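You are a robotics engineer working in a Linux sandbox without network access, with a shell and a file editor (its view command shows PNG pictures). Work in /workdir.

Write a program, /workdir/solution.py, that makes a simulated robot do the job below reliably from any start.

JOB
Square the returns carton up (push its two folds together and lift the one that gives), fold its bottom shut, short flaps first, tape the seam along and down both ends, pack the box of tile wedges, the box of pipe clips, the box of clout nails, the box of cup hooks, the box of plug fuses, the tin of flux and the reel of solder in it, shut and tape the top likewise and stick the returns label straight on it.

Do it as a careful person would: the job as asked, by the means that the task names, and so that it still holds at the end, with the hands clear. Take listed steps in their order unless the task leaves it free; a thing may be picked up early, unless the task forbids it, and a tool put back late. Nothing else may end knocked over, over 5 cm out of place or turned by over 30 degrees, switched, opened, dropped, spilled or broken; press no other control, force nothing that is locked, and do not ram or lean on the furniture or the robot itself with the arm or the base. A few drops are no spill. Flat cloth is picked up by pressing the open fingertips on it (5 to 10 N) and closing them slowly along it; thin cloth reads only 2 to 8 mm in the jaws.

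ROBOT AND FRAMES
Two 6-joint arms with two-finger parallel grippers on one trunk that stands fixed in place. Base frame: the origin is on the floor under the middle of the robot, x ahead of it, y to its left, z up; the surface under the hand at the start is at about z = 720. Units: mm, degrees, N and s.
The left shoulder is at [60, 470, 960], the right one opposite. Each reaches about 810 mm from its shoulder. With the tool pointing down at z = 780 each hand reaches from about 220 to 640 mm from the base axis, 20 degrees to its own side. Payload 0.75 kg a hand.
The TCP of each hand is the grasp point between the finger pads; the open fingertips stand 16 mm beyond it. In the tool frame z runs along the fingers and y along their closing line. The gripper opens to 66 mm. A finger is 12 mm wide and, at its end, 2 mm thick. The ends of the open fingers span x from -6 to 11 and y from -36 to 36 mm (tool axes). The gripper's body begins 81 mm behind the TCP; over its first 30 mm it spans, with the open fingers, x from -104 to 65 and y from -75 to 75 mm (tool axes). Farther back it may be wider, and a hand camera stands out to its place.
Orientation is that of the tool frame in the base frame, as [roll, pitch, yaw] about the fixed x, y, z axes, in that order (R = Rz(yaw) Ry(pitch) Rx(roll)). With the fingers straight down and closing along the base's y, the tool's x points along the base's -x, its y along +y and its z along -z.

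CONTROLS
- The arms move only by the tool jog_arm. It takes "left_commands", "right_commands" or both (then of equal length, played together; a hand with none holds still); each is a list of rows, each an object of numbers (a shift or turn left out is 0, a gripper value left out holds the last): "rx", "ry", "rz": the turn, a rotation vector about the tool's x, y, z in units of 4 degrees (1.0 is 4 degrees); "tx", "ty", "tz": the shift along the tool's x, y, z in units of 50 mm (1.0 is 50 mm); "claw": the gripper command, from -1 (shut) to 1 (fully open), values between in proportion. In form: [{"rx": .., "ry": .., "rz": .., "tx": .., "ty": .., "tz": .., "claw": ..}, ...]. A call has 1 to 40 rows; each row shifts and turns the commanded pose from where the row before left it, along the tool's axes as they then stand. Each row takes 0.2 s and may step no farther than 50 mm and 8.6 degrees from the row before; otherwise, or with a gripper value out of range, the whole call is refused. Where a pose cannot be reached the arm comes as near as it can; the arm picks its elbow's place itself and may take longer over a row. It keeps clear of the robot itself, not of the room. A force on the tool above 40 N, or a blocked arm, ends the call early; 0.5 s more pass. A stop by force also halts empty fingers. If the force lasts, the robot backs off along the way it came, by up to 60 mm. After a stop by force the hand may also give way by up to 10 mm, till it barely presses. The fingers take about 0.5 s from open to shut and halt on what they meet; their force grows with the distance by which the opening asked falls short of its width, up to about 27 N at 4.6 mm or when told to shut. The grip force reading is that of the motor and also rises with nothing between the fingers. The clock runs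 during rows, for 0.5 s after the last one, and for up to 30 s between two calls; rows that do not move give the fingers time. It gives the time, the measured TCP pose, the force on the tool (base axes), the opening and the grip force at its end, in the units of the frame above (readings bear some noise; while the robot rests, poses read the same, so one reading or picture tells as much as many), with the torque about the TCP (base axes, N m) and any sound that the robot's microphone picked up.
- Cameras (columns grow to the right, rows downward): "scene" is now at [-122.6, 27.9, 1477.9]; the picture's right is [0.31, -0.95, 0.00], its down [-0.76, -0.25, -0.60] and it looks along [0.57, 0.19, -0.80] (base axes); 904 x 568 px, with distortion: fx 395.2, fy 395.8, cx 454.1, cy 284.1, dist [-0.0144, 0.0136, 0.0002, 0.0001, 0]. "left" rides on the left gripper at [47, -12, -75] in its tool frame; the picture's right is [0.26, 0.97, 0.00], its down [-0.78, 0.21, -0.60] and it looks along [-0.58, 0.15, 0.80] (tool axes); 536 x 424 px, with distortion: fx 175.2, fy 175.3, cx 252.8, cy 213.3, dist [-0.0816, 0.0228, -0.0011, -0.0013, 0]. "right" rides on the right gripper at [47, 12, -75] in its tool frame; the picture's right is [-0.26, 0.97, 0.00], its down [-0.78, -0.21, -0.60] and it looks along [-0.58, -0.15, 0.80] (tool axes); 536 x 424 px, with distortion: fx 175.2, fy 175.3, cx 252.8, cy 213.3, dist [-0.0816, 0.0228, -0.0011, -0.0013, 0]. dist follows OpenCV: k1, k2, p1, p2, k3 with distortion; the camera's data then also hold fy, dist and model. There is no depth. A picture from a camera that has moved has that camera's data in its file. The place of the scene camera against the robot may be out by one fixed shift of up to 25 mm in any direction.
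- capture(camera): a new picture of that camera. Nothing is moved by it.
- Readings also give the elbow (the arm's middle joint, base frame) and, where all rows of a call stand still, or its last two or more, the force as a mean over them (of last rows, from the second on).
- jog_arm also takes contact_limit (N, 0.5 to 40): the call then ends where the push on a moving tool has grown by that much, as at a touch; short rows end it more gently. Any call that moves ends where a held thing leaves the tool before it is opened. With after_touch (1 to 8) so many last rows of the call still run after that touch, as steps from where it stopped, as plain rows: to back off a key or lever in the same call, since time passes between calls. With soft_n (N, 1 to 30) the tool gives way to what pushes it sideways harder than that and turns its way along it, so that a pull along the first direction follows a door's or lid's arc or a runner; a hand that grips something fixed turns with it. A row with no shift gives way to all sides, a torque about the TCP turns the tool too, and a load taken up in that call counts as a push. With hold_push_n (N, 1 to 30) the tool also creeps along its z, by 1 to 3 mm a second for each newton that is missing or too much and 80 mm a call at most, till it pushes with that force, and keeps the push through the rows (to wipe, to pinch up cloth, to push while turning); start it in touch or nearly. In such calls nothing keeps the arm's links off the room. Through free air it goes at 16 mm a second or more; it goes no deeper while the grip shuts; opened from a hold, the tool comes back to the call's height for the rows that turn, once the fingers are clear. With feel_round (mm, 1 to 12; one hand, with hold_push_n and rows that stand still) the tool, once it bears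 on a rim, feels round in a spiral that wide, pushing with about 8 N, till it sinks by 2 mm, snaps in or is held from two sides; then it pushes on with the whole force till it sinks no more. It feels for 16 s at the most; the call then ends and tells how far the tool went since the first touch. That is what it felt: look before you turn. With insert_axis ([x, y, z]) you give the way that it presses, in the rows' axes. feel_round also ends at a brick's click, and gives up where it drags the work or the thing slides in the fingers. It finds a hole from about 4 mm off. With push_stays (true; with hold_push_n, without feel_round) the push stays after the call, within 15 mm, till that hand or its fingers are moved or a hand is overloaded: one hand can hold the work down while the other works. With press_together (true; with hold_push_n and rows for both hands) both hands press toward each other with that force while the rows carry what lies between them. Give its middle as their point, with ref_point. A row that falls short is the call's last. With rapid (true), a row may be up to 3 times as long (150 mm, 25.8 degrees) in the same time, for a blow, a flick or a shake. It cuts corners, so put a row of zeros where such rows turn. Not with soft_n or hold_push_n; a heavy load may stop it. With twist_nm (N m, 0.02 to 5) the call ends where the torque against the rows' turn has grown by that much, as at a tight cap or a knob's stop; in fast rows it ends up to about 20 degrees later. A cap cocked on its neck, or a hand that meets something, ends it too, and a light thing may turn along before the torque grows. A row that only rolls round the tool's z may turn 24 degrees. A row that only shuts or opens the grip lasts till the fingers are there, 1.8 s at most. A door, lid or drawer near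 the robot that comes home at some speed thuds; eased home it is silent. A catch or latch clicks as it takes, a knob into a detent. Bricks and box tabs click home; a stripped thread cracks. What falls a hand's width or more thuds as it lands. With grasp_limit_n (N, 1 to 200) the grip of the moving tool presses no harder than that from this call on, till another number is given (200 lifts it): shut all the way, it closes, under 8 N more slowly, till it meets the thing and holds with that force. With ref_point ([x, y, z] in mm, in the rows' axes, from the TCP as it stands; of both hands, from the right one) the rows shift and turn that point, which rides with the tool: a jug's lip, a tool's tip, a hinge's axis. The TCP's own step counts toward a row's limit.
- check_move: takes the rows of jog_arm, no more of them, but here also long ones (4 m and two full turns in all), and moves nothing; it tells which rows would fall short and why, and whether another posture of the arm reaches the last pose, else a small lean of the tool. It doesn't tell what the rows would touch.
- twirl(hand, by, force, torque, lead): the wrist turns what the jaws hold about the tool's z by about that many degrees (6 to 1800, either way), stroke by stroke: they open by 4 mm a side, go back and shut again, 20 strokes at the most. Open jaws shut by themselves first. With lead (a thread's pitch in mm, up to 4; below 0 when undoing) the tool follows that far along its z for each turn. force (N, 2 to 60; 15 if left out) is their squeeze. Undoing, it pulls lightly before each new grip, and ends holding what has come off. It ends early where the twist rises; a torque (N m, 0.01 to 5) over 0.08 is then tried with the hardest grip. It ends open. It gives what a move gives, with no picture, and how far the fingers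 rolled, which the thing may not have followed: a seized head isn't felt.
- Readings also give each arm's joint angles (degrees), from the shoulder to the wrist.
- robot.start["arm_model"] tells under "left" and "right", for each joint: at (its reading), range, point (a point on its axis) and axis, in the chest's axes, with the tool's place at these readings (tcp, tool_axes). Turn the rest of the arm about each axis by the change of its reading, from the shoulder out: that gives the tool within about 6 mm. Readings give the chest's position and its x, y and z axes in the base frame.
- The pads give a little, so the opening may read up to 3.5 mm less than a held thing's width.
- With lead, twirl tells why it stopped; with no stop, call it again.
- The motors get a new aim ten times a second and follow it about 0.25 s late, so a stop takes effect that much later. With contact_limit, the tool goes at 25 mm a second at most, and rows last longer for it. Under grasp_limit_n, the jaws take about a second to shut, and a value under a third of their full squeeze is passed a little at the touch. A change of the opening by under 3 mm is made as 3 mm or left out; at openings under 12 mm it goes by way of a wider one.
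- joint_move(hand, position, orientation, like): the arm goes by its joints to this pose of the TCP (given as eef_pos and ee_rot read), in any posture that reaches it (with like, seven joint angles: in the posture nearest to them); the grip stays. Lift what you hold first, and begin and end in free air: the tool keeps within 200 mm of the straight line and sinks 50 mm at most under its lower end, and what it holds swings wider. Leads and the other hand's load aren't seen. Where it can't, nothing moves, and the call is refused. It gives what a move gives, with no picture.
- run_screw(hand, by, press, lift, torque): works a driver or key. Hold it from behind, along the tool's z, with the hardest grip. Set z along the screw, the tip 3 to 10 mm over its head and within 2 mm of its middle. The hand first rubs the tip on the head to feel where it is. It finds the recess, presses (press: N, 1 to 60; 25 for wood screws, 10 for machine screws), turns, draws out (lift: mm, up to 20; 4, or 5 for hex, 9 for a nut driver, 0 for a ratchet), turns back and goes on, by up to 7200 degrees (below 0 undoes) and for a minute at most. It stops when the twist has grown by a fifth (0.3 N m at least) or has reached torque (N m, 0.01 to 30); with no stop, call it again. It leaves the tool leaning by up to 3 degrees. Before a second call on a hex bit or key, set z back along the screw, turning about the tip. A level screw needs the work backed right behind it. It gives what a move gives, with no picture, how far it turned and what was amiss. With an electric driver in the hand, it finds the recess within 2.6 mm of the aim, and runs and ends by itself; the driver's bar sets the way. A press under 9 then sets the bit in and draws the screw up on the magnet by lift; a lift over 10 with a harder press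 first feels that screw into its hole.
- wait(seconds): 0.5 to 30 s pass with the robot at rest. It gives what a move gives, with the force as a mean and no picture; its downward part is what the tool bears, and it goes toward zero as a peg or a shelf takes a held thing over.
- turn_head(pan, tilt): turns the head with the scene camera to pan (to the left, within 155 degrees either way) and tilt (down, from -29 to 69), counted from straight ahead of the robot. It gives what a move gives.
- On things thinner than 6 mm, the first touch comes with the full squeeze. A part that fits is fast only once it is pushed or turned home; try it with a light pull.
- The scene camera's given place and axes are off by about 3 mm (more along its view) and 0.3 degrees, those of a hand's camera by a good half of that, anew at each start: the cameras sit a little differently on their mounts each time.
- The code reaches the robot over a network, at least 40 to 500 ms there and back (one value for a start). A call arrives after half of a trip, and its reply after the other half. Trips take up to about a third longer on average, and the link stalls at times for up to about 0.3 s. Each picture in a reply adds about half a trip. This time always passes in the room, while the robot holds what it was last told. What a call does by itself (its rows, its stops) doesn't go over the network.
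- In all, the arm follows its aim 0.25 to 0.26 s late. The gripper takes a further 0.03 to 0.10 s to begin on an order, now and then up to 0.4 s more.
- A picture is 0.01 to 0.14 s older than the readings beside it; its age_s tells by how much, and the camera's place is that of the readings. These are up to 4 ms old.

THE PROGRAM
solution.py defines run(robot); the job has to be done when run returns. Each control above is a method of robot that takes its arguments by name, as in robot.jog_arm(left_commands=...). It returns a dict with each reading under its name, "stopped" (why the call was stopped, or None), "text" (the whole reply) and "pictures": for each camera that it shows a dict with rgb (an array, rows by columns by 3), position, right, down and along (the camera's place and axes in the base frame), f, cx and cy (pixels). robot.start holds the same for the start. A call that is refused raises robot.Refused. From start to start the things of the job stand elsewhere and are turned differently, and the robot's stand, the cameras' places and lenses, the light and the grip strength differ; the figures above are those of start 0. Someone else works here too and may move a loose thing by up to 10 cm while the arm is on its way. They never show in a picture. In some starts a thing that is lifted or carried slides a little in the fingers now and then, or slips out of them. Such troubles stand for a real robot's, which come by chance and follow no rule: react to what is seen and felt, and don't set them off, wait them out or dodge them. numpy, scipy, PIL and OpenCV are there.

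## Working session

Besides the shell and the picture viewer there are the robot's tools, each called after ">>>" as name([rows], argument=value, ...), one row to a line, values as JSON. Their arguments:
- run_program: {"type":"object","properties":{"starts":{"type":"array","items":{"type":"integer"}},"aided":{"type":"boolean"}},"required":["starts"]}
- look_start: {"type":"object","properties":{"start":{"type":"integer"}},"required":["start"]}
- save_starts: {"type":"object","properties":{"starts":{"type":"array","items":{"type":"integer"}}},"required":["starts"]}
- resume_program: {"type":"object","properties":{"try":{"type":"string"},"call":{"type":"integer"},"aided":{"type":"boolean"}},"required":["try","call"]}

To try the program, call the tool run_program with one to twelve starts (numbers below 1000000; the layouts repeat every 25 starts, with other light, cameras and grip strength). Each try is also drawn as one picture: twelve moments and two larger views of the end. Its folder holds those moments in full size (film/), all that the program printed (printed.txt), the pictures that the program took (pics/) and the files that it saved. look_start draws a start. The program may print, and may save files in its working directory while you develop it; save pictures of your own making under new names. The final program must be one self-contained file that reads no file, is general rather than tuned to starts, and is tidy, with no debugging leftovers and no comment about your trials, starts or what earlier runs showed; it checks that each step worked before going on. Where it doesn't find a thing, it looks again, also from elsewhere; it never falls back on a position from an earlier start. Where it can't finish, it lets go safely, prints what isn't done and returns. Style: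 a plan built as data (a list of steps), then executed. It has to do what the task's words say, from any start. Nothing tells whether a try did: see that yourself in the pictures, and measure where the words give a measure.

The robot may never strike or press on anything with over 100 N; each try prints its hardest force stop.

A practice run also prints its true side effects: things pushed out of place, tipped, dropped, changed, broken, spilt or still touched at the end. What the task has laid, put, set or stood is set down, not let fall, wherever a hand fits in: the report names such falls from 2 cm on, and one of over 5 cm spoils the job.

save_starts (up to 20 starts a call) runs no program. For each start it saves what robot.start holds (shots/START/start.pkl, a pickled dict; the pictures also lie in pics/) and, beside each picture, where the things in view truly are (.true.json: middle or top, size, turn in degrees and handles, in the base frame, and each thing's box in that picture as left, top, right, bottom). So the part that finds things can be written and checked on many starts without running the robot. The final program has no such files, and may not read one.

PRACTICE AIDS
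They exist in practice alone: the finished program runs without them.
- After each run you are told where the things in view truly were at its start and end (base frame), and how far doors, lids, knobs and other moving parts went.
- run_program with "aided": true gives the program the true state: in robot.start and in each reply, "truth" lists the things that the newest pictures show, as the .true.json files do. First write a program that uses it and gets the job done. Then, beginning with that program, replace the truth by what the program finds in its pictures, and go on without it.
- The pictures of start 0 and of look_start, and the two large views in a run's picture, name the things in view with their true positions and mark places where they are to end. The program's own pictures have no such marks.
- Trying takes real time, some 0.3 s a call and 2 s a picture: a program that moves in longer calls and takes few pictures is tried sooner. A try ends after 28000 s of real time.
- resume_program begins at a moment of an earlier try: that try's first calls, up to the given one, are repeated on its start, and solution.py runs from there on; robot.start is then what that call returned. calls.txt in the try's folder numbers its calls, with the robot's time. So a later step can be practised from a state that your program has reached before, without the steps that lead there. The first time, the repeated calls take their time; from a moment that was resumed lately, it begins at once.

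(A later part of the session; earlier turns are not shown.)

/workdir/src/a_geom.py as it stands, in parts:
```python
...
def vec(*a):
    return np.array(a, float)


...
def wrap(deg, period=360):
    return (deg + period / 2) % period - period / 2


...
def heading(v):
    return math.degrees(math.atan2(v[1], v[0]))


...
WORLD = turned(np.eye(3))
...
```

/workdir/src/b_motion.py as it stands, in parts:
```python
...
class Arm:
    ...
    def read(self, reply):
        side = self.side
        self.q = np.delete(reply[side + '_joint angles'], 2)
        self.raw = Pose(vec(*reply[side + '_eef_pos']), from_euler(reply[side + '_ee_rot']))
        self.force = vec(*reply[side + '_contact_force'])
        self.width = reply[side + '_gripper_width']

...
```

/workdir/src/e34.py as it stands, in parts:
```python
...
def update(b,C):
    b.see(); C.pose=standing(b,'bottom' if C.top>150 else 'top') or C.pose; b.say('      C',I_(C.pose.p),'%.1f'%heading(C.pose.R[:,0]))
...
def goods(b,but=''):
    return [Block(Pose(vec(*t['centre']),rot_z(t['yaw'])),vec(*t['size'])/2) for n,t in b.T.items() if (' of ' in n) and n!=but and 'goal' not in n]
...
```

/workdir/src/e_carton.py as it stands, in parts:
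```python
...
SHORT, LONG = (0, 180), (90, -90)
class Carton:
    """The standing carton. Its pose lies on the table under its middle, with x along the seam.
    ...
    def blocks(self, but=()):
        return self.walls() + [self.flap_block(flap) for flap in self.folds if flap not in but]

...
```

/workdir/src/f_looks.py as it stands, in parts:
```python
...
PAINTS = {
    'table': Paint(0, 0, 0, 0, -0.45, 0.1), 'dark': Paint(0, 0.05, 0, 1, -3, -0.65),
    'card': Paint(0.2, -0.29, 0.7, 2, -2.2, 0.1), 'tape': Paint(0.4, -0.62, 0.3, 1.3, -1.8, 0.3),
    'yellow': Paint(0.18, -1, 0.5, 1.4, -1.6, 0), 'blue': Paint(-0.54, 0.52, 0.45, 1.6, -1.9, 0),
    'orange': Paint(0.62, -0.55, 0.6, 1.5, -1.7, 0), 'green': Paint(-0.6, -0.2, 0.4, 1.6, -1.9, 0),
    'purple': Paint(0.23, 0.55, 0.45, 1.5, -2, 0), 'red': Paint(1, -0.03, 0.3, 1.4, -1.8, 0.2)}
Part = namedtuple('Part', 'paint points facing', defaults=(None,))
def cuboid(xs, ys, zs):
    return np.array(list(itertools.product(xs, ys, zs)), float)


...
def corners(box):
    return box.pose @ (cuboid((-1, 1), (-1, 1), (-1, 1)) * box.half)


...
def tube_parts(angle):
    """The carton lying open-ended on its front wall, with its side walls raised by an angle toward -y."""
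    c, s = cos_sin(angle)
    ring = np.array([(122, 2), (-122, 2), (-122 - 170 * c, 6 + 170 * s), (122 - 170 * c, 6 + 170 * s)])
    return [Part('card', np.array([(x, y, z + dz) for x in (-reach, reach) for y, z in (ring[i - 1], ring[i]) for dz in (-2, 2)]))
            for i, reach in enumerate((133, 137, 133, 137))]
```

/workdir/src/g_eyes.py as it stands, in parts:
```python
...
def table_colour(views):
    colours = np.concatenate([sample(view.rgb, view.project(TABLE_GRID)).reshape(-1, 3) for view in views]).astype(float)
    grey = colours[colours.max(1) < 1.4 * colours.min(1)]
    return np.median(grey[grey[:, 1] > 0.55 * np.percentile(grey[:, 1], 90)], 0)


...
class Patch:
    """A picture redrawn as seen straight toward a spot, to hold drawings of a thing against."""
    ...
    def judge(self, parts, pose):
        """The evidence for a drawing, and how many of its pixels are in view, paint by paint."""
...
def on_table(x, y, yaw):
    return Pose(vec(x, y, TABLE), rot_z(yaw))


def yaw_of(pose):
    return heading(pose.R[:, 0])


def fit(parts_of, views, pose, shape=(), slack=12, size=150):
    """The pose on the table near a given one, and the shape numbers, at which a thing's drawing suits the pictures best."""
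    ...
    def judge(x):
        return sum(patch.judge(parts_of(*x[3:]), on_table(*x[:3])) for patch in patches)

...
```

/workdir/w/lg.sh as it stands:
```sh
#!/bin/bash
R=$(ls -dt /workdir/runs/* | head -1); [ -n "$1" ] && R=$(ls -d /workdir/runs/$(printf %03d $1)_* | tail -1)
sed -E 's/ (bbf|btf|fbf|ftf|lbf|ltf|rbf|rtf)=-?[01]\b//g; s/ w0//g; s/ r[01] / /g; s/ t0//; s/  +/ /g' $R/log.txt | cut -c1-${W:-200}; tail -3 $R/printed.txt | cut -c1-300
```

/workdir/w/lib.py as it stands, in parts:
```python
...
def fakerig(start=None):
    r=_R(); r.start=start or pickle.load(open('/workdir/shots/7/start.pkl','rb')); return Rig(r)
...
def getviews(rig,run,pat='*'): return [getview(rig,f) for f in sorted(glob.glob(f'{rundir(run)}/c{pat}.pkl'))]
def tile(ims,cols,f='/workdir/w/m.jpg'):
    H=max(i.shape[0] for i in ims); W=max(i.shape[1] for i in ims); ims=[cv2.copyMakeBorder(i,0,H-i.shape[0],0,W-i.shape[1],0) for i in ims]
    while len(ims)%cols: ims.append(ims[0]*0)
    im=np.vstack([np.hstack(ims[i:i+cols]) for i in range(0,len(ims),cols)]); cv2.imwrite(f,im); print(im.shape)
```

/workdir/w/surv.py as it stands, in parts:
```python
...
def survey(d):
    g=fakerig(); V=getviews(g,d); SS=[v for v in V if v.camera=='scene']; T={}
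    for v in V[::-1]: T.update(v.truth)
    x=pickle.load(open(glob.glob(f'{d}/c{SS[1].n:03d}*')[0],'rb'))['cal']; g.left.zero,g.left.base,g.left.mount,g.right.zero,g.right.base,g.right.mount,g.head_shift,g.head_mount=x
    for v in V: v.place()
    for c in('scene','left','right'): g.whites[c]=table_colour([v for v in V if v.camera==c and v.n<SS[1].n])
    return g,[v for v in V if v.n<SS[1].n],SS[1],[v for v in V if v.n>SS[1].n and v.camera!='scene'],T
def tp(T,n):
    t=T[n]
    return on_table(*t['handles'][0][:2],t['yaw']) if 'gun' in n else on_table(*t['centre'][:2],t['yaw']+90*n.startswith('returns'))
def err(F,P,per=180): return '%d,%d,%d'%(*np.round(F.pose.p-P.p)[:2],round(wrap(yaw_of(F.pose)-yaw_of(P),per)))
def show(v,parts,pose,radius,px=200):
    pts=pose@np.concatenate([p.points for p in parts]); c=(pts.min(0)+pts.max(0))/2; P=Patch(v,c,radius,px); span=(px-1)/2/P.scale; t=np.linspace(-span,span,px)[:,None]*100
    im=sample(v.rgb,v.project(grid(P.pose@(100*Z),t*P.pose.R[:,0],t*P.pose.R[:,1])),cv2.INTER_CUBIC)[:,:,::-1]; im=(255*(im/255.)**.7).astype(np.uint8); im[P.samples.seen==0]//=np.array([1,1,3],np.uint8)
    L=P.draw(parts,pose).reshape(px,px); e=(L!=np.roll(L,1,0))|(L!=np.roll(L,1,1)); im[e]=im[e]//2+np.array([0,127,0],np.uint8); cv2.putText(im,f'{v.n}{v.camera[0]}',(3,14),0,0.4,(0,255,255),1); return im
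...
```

```bash
cd /workdir
sed -i 's/ring = np.array(\[(122, 2), (-122, 2), (-122 - 170 \* c, 6 + 170 \* s), (122 - 170 \* c, 6 + 170 \* s)\])/ring = np.array([(120, 2), (-120, 2), (-120 - 170 * c - 2 * s, 6 + 170 * s), (120 - 170 * c + 2 * s, 6 + 170 * s)])/' src/f_looks.py
cat > w/t4.py <<'E'
exec(open('/workdir/w/surv.py').read())
def standing(T,which):
    cs=[];ys=[];f={}
    for n,d in(('front',87),('back',87),('left',122),('right',122)):
        t=T.get(f'returns carton {n} {which} flap')
        if t:
            a=vec(*t['axis']); inward=np.cross(a,Z); cs.append(vec(*t['pivot'])+inward*d); ys.append(heading(a)+(90 if d>100 else 0)); f[heading(-inward)]=t['now']
    if not cs: return None,None
    c=np.mean(cs,0); y=ys[0]+np.mean(wrap(np.array(ys)-ys[0],180)); y=wrap(y-160,180)+160
    return on_table(c[0],c[1],y),{int(wrap(round((k-y)/90)*90-1)+1):v for k,v in f.items()}
def cparts(top,folds):
    C=Carton(WORLD,top); C.folds.update(folds); return [Part('card',corners(b)) for b in C.blocks()]
ims=[]; rng=np.random.default_rng(0)
for run,which in((28,0),(29,0),(36,'bottom'),(37,'bottom'),(39,'top'),(42,'top'),(44,'top')):
    g=fakerig(); V=getviews(g,run,'*scene'); g.whites['scene']=table_colour(V); out=[]
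    for v in V[::max(1,len(V)//5)]:
        T=v.truth
        if not which:
            if 'returns carton' not in T or T['returns carton']['tilt']>3 or 'returns carton back wall' not in T: continue
            P=tp(T,'returns carton'); th=180-T['returns carton back wall']['now']; F=fit(tube_parts,[v],on_table(*(P.p[:2]+rng.normal(0,8,2)),yaw_of(P)+3),(th+6,),size=260); out.append(f'{v.n}:{err(F,P)} th {th:.0f}>{F.shape[0]:.0f} q{F.quality:.2f}'); parts=tube_parts(*F.shape)
        else:
            P,f=standing(T,which)
            if P is None or (run==39 and v.n<150): continue
            top=189 if which=='bottom' else 105; f={0:90,180:90,**f}; a=[f.get(k,f.get(-k,0)) for k in LONG]; po=lambda a,b:cparts(top,{**f,90:a,-90:b})
            F=fit(po,[v],on_table(*(P.p[:2]+rng.normal(0,8,2)),yaw_of(P)+3),vec(*a)+5,size=260); out.append(f'{v.n}:{err(F,P)} {a[0]:.0f}>{F.shape[0]:.0f} {a[1]:.0f}>{F.shape[1]:.0f} q{F.quality:.2f}'); parts=po(*F.shape)
        if len(out) in(1,3,5): ims.append(show(v,parts,F.pose,260,210))
    print(run,' | '.join(out))
tile(ims[:18],6)
E
time python3 w/t4.py
```

```text
28 5:1,1,1 th 2>-2 q0.94 | 12:1,3,-1 th 51>51 q0.91 | 16:1,1,-1 th 90>90 q0.92 | 21:0,0,1 th 135>136 q0.91 | 25:0,0,0 th 135>136 q0.91
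29 23:1,2,0 th 93>93 q0.90 | 25:0,4,1 th 93>93 q0.90 | 32:-5,-2,0 th 94>96 q0.92
36 44:7,0,2 0>11 1>3 q0.81 | 59:5,0,2 53>61 53>63 q0.84 | 75:8,1,1 90>96 90>100 q0.90 | 88:-5,6,1 90>104 90>87 q0.43 | 96:-3,7,0 90>109 90>99 q0.47 | 104:4,-1,1 90>96 90>93 q0.79
37 90:-6,5,2 90>108 90>85 q0.47 | 94:-1,2,3 90>100 90>92 q0.49 | 98:-1,4,1 90>102 90>95 q0.50 | 102:-2,2,2 90>101 90>98 q0.51 | 106:-3,3,2 90>101 90>94 q0.55 | 110:0,-2,3 90>102 90>102 q0.66
39 152:7,1,0 -0>56 1>4 q0.85
42 169:7,2,0 -0>51 1>4 q0.86 | 183:10,1,-1 -0>6 1>4 q0.82 | 197:19,-2,0 -0>5 1>5 q0.81 | 211:5,2,-1 -0>23 1>4 q0.77 | 225:3,3,-1 -0>12 1>4 q0.77 | 239:4,3,-1 -0>10 1>4 q0.76 | 253:2,3,-1 -0>3 1>4 q0.79 | 267:2,3,-1 -0>2 1>4 q0.79
44 273:4,1,0 -0>12 1>3 q0.73 | 293:4,1,0 90>92 90>99 q0.91 | 311:2,1,0 90>98 90>103 q0.87 | 321:4,-1,0 90>95 90>101 q0.92 | 331:-3,4,1 90>109 90>104 q0.67
(630, 1260, 3)
real	0m8.961s
user	0m8.732s
sys	0m0.283s
```

View /workdir/w/m.jpg

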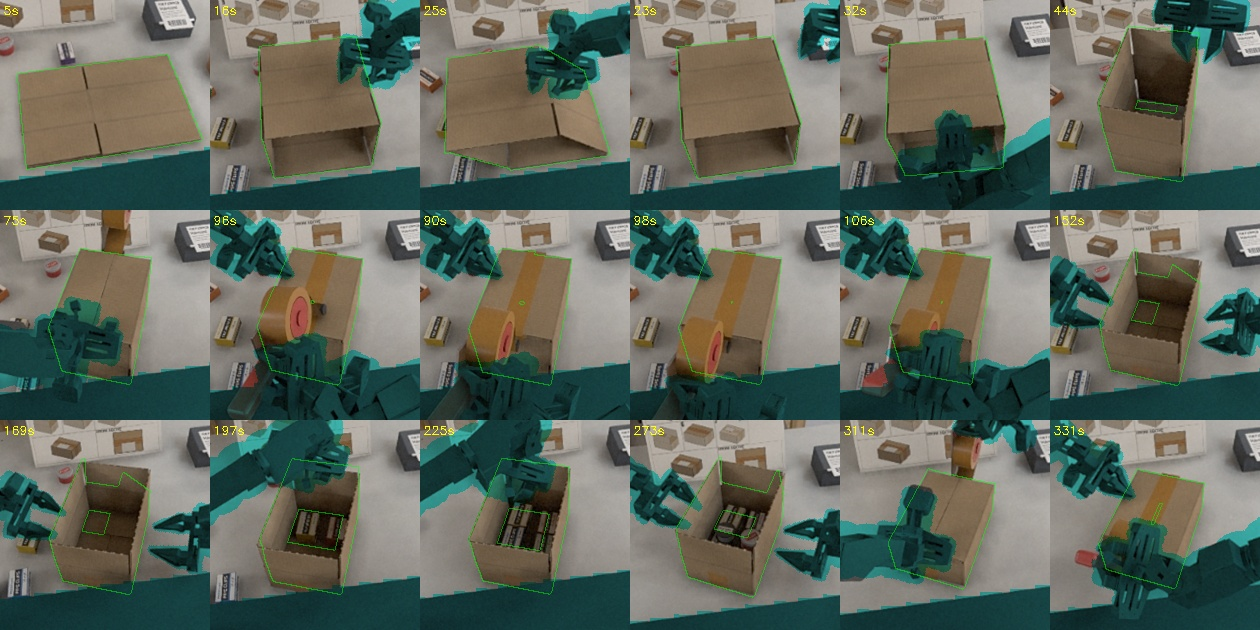

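```bash
cd /workdir; sed -i "s/'card': Paint(0.2, -0.29, 0.7, 2, -2.2, 0.1)/'card': Paint(0.2, -0.29, 0.7, 2.6, -2.4, 0.1)/" src/f_looks.py; cat > w/t5.py <<'E'
exec(open('/workdir/w/t4.py').read().split('ims=[]')[0])
def boxp(L,W,h,dx=0,dy=0): return [Part('card',cuboid((dx-L,dx+L),(dy-W,dy+W),(0,h)))]
for run,ns,which,h in((36,(44,),'bottom',273),(39,(152,),'top',189),(42,(169,267),'top',189),(44,(273,),'top',189),(44,(293,346,348),'top',105),(49,range(380,420),'top',105),(39,range(112,145),'bottom',189)):
    g=fakerig(); V=getviews(g,run,'*scene'); g.whites['scene']=table_colour(V)
    for v in [v for v in V if v.n in ns][:3]:
        P,f=standing(v.truth,which)
        if P is None: continue
        p=Patch(v,P.p+h/2*Z,260,400); x=vec(124,89,h)
        o=lambda fn,x:optimize.minimize(lambda s:-p.judge(fn(s),P)[0].sum(),x,method='Nelder-Mead',options={'initial_simplex':x+4*np.vstack([0*x,np.eye(len(x))]),'xatol':.2,'fatol':1e9}).x
        print(run,v.n,h,'LWh',o(lambda s:boxp(*s),x),'h,dx,dy at 122x87',o(lambda s:boxp(122,87,*s),vec(h,0,0)),'at 120x85',o(lambda s:boxp(120,85,*s),vec(h,0,0)))
T=v.truth
for n,t in T.items():
    if 'carton' in n: print(n,{k:t[k] for k in('centre','size','pivot') if k in t})
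E
python3 w/t5.py
```

```text
36 44 273 LWh [121.38  85.4  270.65] h,dx,dy at 122x87 [268.4    0.07  -0.6 ] at 120x85 [272.26   2.58  -0.17]
39 152 189 LWh [121.98  87.4  182.68] h,dx,dy at 122x87 [183.53   1.56  -1.21] at 120x85 [189.37   5.33   0.3 ]
42 169 189 LWh [123.01  88.39 182.35] h,dx,dy at 122x87 [185.44   2.54  -1.48] at 120x85 [194.92  10.04   0.75]
42 267 189 LWh [124.08  86.64 191.18] h,dx,dy at 122x87 [187.78   2.44  -0.85] at 120x85 [197.68   9.81   1.11]
44 273 189 LWh [121.93  86.84 185.77] h,dx,dy at 122x87 [185.37   1.53  -0.97] at 120x85 [191.15   5.34   0.64]
44 293 105 LWh [123.05  88.22 102.7 ] h,dx,dy at 122x87 [98.67  1.42 -2.74] at 120x85 [105.62   5.17  -2.09]
49 413 105 LWh [123.45  87.76 100.02] h,dx,dy at 122x87 [103.53   3.79  -0.22] at 120x85 [109.86   6.83   0.81]
39 123 189 LWh [121.07  85.78 188.3 ] h,dx,dy at 122x87 [181.16  -0.63  -3.1 ] at 120x85 [188.4    3.1   -1.39]
39 126 189 LWh [120.85  85.16 190.24] h,dx,dy at 122x87 [181.46  -0.59  -3.07] at 120x85 [188.76   3.07  -1.29]
39 129 189 LWh [121.25  85.32 189.85] h,dx,dy at 122x87 [180.87  -0.67  -2.89] at 120x85 [188.17   2.71  -1.56]
returns carton {'centre': [391.0, 19.0, 856.0], 'size': [240.0, 101.0, 4.0]}
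returns carton inside {'size': [228.0, 158.0]}
returns carton front bottom flap {'centre': [375.0, -21.0, 907.0], 'pivot': [391.0, 19.0, 907.0]}
returns carton left bottom flap {'centre': [431.0, -89.0, 903.0], 'pivot': [471.0, -106.0, 903.0]}
returns carton back bottom flap {'centre': [340.0, -101.0, 907.0], 'pivot': [324.0, -141.0, 907.0]}
returns carton right bottom flap {'centre': [284.0, -34.0, 903.0], 'pivot': [244.0, -17.0, 903.0]}
returns carton left wall {'centre': [471.0, -106.0, 856.0], 'pivot': [436.0, -183.0, 856.0]}
```

```bash
cd /workdir; cat src/e14.py | tail -12 | cut -c1-250; W=170 w/lg.sh 29 | head -44;  W=170 w/lg.sh 30 | head -30
```

```text
    b.move(step=8,right=Way(tips_at((350,-167,964),R),None,vec(0,0,-2))); b.see(); parts(b)
    b.grip(right=30); b.move(right=tips_at((350,-167,1050),R)); b.see(); parts(b)
    C=Pose(vec(350,-80,TABLE),np.eye(3))
    try: C=standing(b) or C
    except Exception as e: b.say(e)
    b.say(C.p,heading(C.R[:,0]))
    P=lambda al,**k:dict(left=[push(C,'left',-1,a,**k) for a in al],right=[push(C,'right',1,a,**k) for a in al])
    b.move(right=tips_at((420,-250,1080),R))
    for h,e in(('left',-1),('right',1)): b.jump(h,push(C,h,e,0,gap=35).pose.shifted(45*Z))
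    b.move(**P([0],gap=35)); b.move(step=8,**P([0],gap=16)); b.see()
    for al in((0,15,30),(45,60),(75,90)): b.move(step=6,**P(al,F=3)); b.see()
    b.move(step=8,**P((75,60,45,30,15,0))); b.move(**P([0],gap=30)); b.see()
22 R 383,-258,962 e 0,-2,-2 F 2,1,-1 w66
 [23s] C 387,-81,722 y-90 bw=87 rw=93
 [25s] C 387,-81,722 y-90 bw=87 rw=93
26 jump R 201,-69,987 e -1,3,3 F 0,0,1 w66
27 R 207,-73,907 e 1,-1,3 F -1,1,0 w66
 [28r] C 380,-82,722 y-94 bw=87 rw=93
29 R 265,-72,895 e 0,0,-1 F -1,1,2 w66
 [30r] C 380,-82,722 y-94 bw=87 rw=93
31 grip R 267,-69,903 e 2,3,7 r2 F -1,-1,12 w4
 [32s] C 380,-82,722 y-94 bbf=-5 bw=86 rw=94
33 R 366,-117,1040 e 0,0,-1 F 0,0,-4 w2
 [34s] C 327,-112,833 y-92 t44 bw=92 lw=88 rw=88
 back bottom flap 410,-115,994 [-0.04, -1.0, 0.05] -1.1
 front bottom flap 290,-109,868 [0.04, 1.0, -0.05] 1.2
 right bottom flap 348,-234,934 [-0.69, 0.04, -0.72] -0.0
 left bottom flap 358,9,923 [0.69, -0.04, 0.72] -0.0
35 R 454,-225,1050 e 2,-2,0 F -4,-3,-3 w2
 [36s] C 364,-125,889 y-137 t73 bbf=-2 bw=92 lw=88 rw=88
 back bottom flap 467,-235,989 [-0.72, -0.69, 0.06] -1.7
 front bottom flap 355,-112,937 [0.72, 0.69, -0.06] 1.2
 right bottom flap 323,-258,967 [-0.64, 0.71, -0.3] -0.0
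 left bottom flap 500,-91,952 [0.64, -0.71, 0.3] -0.0
37 R 395,-254,1049 e -1,0,-1 F 5,3,-1 w2
 [38s] C 400,-121,887 y179 t73 bbf=-2 bw=92 rw=88
 back bottom flap 397,-271,988 [-1.0, 0.02, 0.06] -1.7
 front bottom flap 404,-106,936 [1.0, -0.02, -0.06] 1.2
 right bottom flap 278,-187,966 [0.04, 0.95, -0.3] -0.0
 left bottom flap 522,-192,950 [-0.04, -0.95, 0.3] -0.0
39 R 348,-168,1034 e -1,-1,-2 F 3,4,0 w2
 [40s] C 360,2,908 y180 t86 bbf=-2 bw=92 lw=88 rw=88
 back bottom flap 353,-169,969 [-1.0, 0.0, -0.02] -2.4
 front bottom flap 359,5,958 [1.0, 0.0, 0.02] 1.2
 right bottom flap 234,-82,958 [0.04, 1.0, -0.06] -0.0
 left bottom flap 478,-83,962 [-0.04, -1.0, 0.06] -0.0
41 R 349,-168,977 e 0,-1,-3 F 0,-1,2 w2
 [42s] C 360,4,858 y-180 t89 bw=92 lw=88 rw=88
 back bottom flap 354,-169,911 [-1.0, 0.0, -0.01] -0.4
 front bottom flap 360,5,909 [1.0, 0.0, 0.01] 1.2
 right bottom flap 235,-82,905 [0.03, 1.0, -0.02] -0.0
 left bottom flap 479,-82,908 [-0.03, -1.0, 0.02] -0.0
43 grip R 349,-168,975 e 0,-1,-5 F -1,-2,0 w30
44 R 348,-168,1066 e -1,-1,0 F 1,1,-2 w30
 [45s] C 362,3,856 y180 t90 bw=92 lw=88 rw=88
 back bottom flap 355,-171,907 [-1.0, 0.0, 0.0] -0.4
 front bottom flap 362,3,907 [1.0, 0.0, 0.0] 1.2
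 right bottom flap 237,-83,903 [0.04, 1.0, 0.0] -0.0
 left bottom flap 481,-84,903 [-0.04, -1.0, 0.0] -0.0
[362. -84. 720.] 0.0
46 R 421,-253,1097 e 2,-3,1 F -3,-3,-2 w30
47 jump L 196,-97,1003 e -4,-1,0 F -1,5,-1
48 jump R 526,-73,1003 e 2,-1,0 F -7,-4,-1 w30
49 L 198,-97,959 e -2,-1,1 F 0,0,2 R 526,-74,958 e 2,-2,0 F 9,5,1
50 L 216,-96,959 e -3,0,1 F -1,5,0 R 505,-71,958 e 0,1,0 F 7,5,0
 [51s] C 288,-72,856 y-150 t90 lw=87 rw=87
52 L 265,-91,952 e 10,5,-2 F -4,5,0 R 463,-68,952 e -5,4,-2 F 7,4,1
 [53s] C 307,-81,856 y-145 t90 lbf=3 lw=74 rw=74
54 L 272,-95,940 e 0,1,-1 F -6,6,2 R 455,-73,952 e 2,-1,11 F 8,2,8
 [55s] C 307,-90,856 y-142 t90 lbf=5 lw=69 rw=69
```

```bash
cd /workdir; for f in e20 e23 e28 e29 e33; do echo "#### $f"; sed -n '/def experiment/,$p' src/$f.py | cut -c1-330; done; sed -n '/def experiment/,$p' src/e26.py | cut -c1-300
```

```text
#### e20
def experiment(b):
    b.seam=160
    R=lambda a:rot_z(a)@rot_y(-3.4)@rot_z(-90)@frame(-Z,x=-Y)
    b.move(step=15,right=tips_at((390,-167,1020),R(0))); b.move(step=15,right=tips_at((320,-132,1005),R(-20)))
    b.move(step=8,right=Way(tips_at((320,-132,964),R(-20)),None,vec(0,0,-2)))
    b.grip(right=30); b.move(right=tips_at((318,-140,1040),R(-20)))
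    C=Carton(Pose(vec(350,-50,TABLE),rot_z(160)),189); update(b,C)
    fold(b,C,(0,180),(0,15,30,45,60,75,90,105,120,135),50,lambda a:np.interp(a,(0,15,90,135),(1,8,7,5)),range(-20,41,10),range(-40,41,10))
    C.folds.update({0:90,180:90})
    fold(b,C,(-90,90),(0,15,30,45,60,75,90),55,lambda a:np.interp(a,(0,15,90),(1,9,9)),range(-10,51,10),range(-50,51,10))
    C.folds.update({90:53,-90:53})
    G0=Pose(vec(332,-548,749),rot_z(5)); P=G0@hold(34)
    b.travel('right',b.right.options(P.shifted(50*Z))[1],[C.hull()]); b.grip(right=50)
    hull=C.hull(); C.folds.update({90:90,-90:90}); st,tags=tape_path(C); p=b.plan('right',st,turn=11,beside=[None],load=GUNLOAD)
    b.right.load=GUNLOAD; room=b.swept('right',p.knots[:16]); b.right.load=NO_LOAD
    l=b.plan('left',straddle(C,95),beside=[None,None,None,room]); b.say(l.picks,l.room); b.approach(l,[hull]); b.follow(8,left=l.knots[1:]); update(b,C)
    b.move(step=15,right=P); b.grip(right=SHUT); b.right.load=GUNLOAD
    b.move(step=12,right=P.shifted(50*Z)); b.follow(20,3,right=[Knot(b.right.options(G0.shifted(240*Z)@HOLD)[0])])
    st,tags=tape_path(C); p=b.plan('right',st,turn=11,beside=[None])
    gaps=[gap_between(b.balls('right',k.q),b.swept('left')) for k in p.knots]; b.say(I_(gaps)); b.say(*[I_(t[i]) for t,i in zip(tags,p.picks)])
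    b.approach(p,[C.hull()]); b.see(); gunsay(b,C)
    for i,j in((1,3),(3,7),(7,11),(11,16)): b.follow(5,3,right=p.knots[i:j]); b.see(); gunsay(b,C)
    b.move(left=b.left.goal); b.move(left=b.left.goal.shifted(40*Z)); b.move(left=Way(b.left.goal.shifted(10*Z+C.pose.R@vec(30,-70,0)),SHUT)); update(b,C)
    l=b.plan('left',aside(C,-20,-68),beside=[b.swept('right',p.knots[15:])]); b.approach(l,[C.hull()]); b.follow(8,left=l.knots[1:])
    b.say(I_([gap_between(b.balls('right',k.q),b.swept('left')) for k in p.knots[16:]]))
    for i,j in((16,31),(31,35),(35,37),(37,40)): b.follow(6,3,right=p.knots[i:j]); b.see(); gunsay(b,C)
    for e in(40,50,60,70,80):
        c,s=cos_sin(e); x=124+max(12,24.5*s-11*c)
        b.move(5,3,right=Way(C.pose@Pose(vec(x,0,C.top-70)-gun_R(e)@ROLLER,gun_R(e))@HOLD,None,C.pose.R@vec(-5,0,0))); b.see(); gunsay(b,C)
#### e23
def experiment(b):
    b.seam=160
    C=Carton(Pose(vec(358,-61,TABLE),rot_z(157.9)),189); C.folds.update({0:90,180:90,90:90,-90:90}); T=C.top
    G0=Pose(vec(332,-548,749),rot_z(5)); P=G0@hold(36)
    p=b.plan('right',[Station(stack([P.shifted(h*Z)]),SHUT) for h in(70,30,10,0)]); b.say(p.room,I_(p.knots[0].q))
    b.approach(p,[C.hull()]); b.see(); b.follow(6,right=p.knots[1:]); b.right.load=NO_LOAD; b.move(right=P); b.see(); b.grip(right=50); b.move(10,right=P.ahead(-60)); b.see()
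    b.say([t for n,t in b.T.items() if 'gun' in n])
    best=[]
    for way in(1,-1):
        try:
            sl,tags=flip_stations(C,C.pose,'left',way,obst=goods(b)); sr,_=flip_stations(C,C.pose,'right',way,obst=goods(b))
            P=b.plan_both(sl,sr,turn=26); b.say(way,[(p.cost,p.room,' '.join(I_(tags[i]) for i in p.picks)) for p in P.values()]); best.append((sum(p.cost for p in P.values()),way,P))
        except OutOfReach as e: b.say(way,e)
    P=min(best)[2]
    for s in SIDES: b.approach(P[s],[C.hull()]+goods(b))
    for i,j in((1,3),(3,6),(6,9),(9,12),(12,15),(15,18),(18,21),(21,22),(22,24)):
        b.follow(10,4,**{s:P[s].knots[i:j] for s in SIDES}); b.see()
    C.top=106; update(b,C)
#### e28
def experiment(b):
    b.seam=152
    C=Carton(Pose(vec(344,-29,TABLE),rot_z(160.5)),105); Fs=lambda a:np.interp(a,(0,15,90,135),(1,8,6,5)); Fl=lambda r:(lambda a:np.interp(a,(0,15,90),(1,9,9))*55/r)
    carry(b,C,Pose(vec(410,-55,TABLE),rot_z(152)),lift=0)
    for s in SIDES: b.move(**{s:b.arms[s].goal.ahead(-20).shifted(60*Z)})
    A=(0,15,30,45,60,75,90)
    l,lt=push2(C,0,A+(105,120,137),50,Fs,range(-20,61,10),range(-60,61,10))
    r,rt=push2(C,180,A+(95,96,97),50,lambda a:np.interp(a,(0,15,80,97),(1,8,6,3)),range(10,61,10),range(-60,61,10),at=-35,later=[C.flap_block(-90,a) for a in range(15,91,15)])
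    P=b.plan_both(l,r,turn=15); b.say([(round(p.cost,1),round(p.room)) for p in P.values()],rt[P['right'].picks[-1]])
    for s in SIDES: b.approach(P[s],[C.hull()])
    b.follow(6,**{s:P[s].knots[1:] for s in SIDES}); b.call('wait',seconds=25); update(b,C)
    b.follow(12,left=free(P['left'].knots[::-1])); update(b,C); C.folds.update({0:90,180:90})
    l,lt=push2(C,-90,A,70,Fl(70),range(0,61,10),range(-50,51,10),at=0,down=0.6,later=[C.flap_block(90,a) for a in range(15,91,15)])
    L=b.plan('left',l,turn=15); b.say(L.cost,L.room,lt[L.picks[-1]]); b.approach(L,[C.hull()])
    b.follow(6,left=L.knots[1:]); update(b,C)
    C.folds[-90]=90
    b.move(right=b.right.goal); b.move(10,right=b.right.goal.shifted(25*Z)); b.move(10,right=b.right.goal.shifted(45*Z+C.pose.R@vec(-10,15,0)))
    r,rt=push2(C,90,A,60,Fl(60),range(0,61,10),range(-50,51,10),at=0,down=0.3)
    R=b.plan('right',r,turn=15); b.say(R.cost,R.room,rt[R.picks[-1]]); b.approach(R,[C.hull()]); b.follow(6,right=R.knots[1:]); update(b,C)
    b.call('wait',seconds=25); b.follow(12,left=free(L.knots[::-1]),right=free(R.knots[::-1])); update(b,C)
    C.folds.update({90:53,-90:53})
    G0=Pose(vec(332,-548,749),rot_z(5)); P=G0@hold(34)
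    b.travel('right',b.right.options(P.shifted(50*Z))[1],[C.hull()]); b.grip(right=50); b.see('right')
    hull=C.hull(); C.folds.update({90:90,-90:90}); st,tags=tape_path(C); p=b.plan('right',st,turn=11,beside=[None],load=GUNLOAD)
    b.right.load=GUNLOAD; room=b.swept('right',p.knots[:16]); b.right.load=NO_LOAD
    l=b.plan('left',straddle(C,95),beside=[None,None,None,room]); b.say(l.picks,l.room); b.approach(l,[hull]); b.follow(8,left=l.knots[1:]); update(b,C)
    b.move(step=15,right=P); b.grip(right=SHUT); b.right.load=GUNLOAD
    b.move(step=12,right=P.shifted(50*Z)); b.follow(20,3,right=[Knot(b.right.options(G0.shifted(240*Z)@HOLD)[0])])
    st,tags=tape_path(C); p=b.plan('right',st,turn=11,beside=[None])
    gaps=[gap_between(b.balls('right',k.q),b.swept('left')) for k in p.knots]; b.say(I_(gaps)); b.say(*[I_(t[i]) for t,i in zip(tags,p.picks)])
    b.approach(p,[C.hull()]); b.see(); gunsay(b,C)
    for i,j in((1,3),(3,7),(7,11),(11,16)): b.follow(5,3,right=p.knots[i:j]); b.see(); gunsay(b,C)
    b.move(left=b.left.goal); b.move(left=b.left.goal.shifted(40*Z)); b.move(left=Way(b.left.goal.shifted(10*Z+C.pose.R@vec(30,-70,0)),SHUT)); update(b,C)
    l=b.plan('left',aside(C,-20,-68),beside=[b.swept('right',p.knots[15:])]); b.approach(l,[C.hull()]); b.follow(8,left=l.knots[1:])
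    for i,j in((16,31),(31,35),(35,38),(38,41),(41,42)): b.follow(6,3,right=p.knots[i:j]); b.see(); gunsay(b,C)
    b.follow(12,left=free(l.knots[::-1])); b.travel('left',PARK['left'],[C.hull()]); update(b,C)
    P=G0@hold(36); p=b.plan('right',[Station(stack([P.shifted(h*Z)]),SHUT) for h in(70,30,10,0)])
    b.approach(p,[C.hull()]); b.follow(6,right=p.knots[1:]); b.right.load=NO_LOAD; b.move(right=P); b.grip(right=50); b.move(10,right=P.ahead(-60)); b.see()
    LB=Pose(vec(615,-395,795),rot_z(0))
    for off,R in(((-170,0,60),frame(rot_y(45)@X,y=Y)),((-120,60,120),frame(rot_z(-30)@rot_y(70)@X,y=Y))):
        for RR in (R,R@rot_z(180)):
          try:
            p=b.plan('right',[Station(stack([tips_at(LB@off,RR)]),OPEN)]); b.approach(p,[C.hull()]); b.see('right'); break
          except OutOfReach as e: b.say(e)
#### e29
def experiment(b):
    b.seam=152
    C=Carton(Pose(vec(406,-55,TABLE),rot_z(153.3)),105); C.folds=dict.fromkeys(C.folds,90); B=[C.hull(),FEED,block(WORLD,(760,-300,700),(900,200,1000))]
    for side,at,fr in(('right',(-124,0,60),(-230,40,170)),('left',(124,0,60),(215,-30,190))):
        try: peek(b,side,C.pose@at,C.pose@fr,B)
        except OutOfReach as e: b.say(e)
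    b.travel('right',PARK['right'],B); peek(b,'left',(560,-395,800),(440,-110,950),B)
    L=Pose(vec(615,-395,795),rot_z(0))
    R=stack([turned(frame(rot_y(28)@X,x=s*Y)) for s in(1,-1)]).R
    p=b.plan('right',[Station(tips_at(L@(-57+d,0,0),R),24,NO_PUSH,B[:1]) for d in(-40,-10,14)]); b.say(I_(p.knots[-1].q),p.picks)
    b.approach(p,B); b.see('right'); b.follow(6,right=p.knots[1:]); b.see('right'); b.see('left'); b.grip(right=SHUT); b.see('left'); b.see('right')
    P=b.right.goal
    for d in((0,0,10),(0,0,25),(-10,0,50),(-20,0,90),(-60,0,120)):
        b.move(5,right=P.shifted(vec(*d))); b.see('left'); b.say(b.T['returns label'])
    b.see('right'); b.see()
#### e33
def experiment(b):
    b.seam=152
    C=Carton(Pose(vec(406,-55,TABLE),rot_z(153.3)),105); C.folds=dict.fromkeys(C.folds,90); T=C.top; B=[C.hull(),FEED,block(WORLD,(760,-300,700),(900,200,1000))]
    def lab(c='scene'):
        b.see(c,False); t=b.T['returns label']; b.say('      label',t['seen'],I_(C.pose.local(t['centre'])),t['yaw']-153.3+270,t['tilt'],t['foot_top_z'])
    def at(x,h,t,op=SHUT): return Station(stack([tips_at(C.pose@(x,42,T+h),C.pose.R@frame(rot_y(-t)@-X,x=s*Y)) for s in(1,-1)]),op,NO_PUSH,(),[C.hull()])
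    peek(b,'left',C.pose@(0,42,T+10),C.pose@(-30,-150,T+70),B)
    st=[at(27,90,20),at(27,60,20)]+[at(-57+98*cos_sin(a)[0],3+98*cos_sin(a)[1],t) for a,t in((30,20),(22,20),(15,22),(8,25),(2,28))]+[at(41,10,28,12),at(55,10,28,12),at(75,14,28,12),at(85,40,28,12)]
    p=b.plan('right',st); b.say(p.picks,p.room,I_(p.knots[0].q),I_(p.knots[6].q))
    b.right.load=Load(np.array([[x,y,z,12] for x in(-28,0,28) for y in(-15,15) for z in(40,75,105)],float),0.05,TIP*Z,TIP*Z,None)
    b.approach(p,B); b.right.load=NO_LOAD; lab('left'); b.see('right',False)
    for k in p.knots[1:]: b.follow(5,right=[k]); lab('left')
    R=np.array([C.pose.R@rot_z(a)@rot_y(l)@DOWN for a in range(0,360,30) for l in(0,15,30)])
    st=[Station(tips_at(C.pose@(x,42,T+h),R),SHUT,-f*Z,(),[C.hull()]) for x,h,f in((-45,30,0),(-45,5,0),(-45,0,8),(0,0,8),(50,0,8),(50,5,0),(50,40,0))]
    p=b.plan('right',st); b.approach(p,B)
    for i,j in((1,3),(3,5),(5,7)): b.follow(6,right=p.knots[i:j]); lab('left')
    b.travel('right',PARK['right'],B); lab('left'); lab()
def experiment(b):
    b.seam=160
    C=Carton(Pose(vec(368,-63,TABLE),rot_z(157.6)),105)
    for s in SIDES: b.move(**{s:b.arms[s].goal.ahead(-20).shifted(100*Z)})
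    transfer(b,'box of pipe clips',C,(255,205),0); b.T['box of pipe clips'].update(centre=[255,205,737],yaw=0) if b.T['box of pipe clips']['centre'][1]<150 else 0
    carry(b,C,Pose(vec(345,-25,TABLE),rot_z(160)))
    pack(b,'box of clout nails',C,-45,-55,38,8)
    pack(b,'box of tile wedges',C,-45,-55,-38,8)
    pack(b,'box of cup hooks',C,32,10,38,8)
    pack(b,'box of pipe clips',C,32,8,-38,8)
    pack(b,'box of plug fuses',C,-40,-55,32,40)
    pack(b,'tin of flux',C,0,0,32,36)
    pack(b,'reel of solder',C,0,0,-32,42)
```

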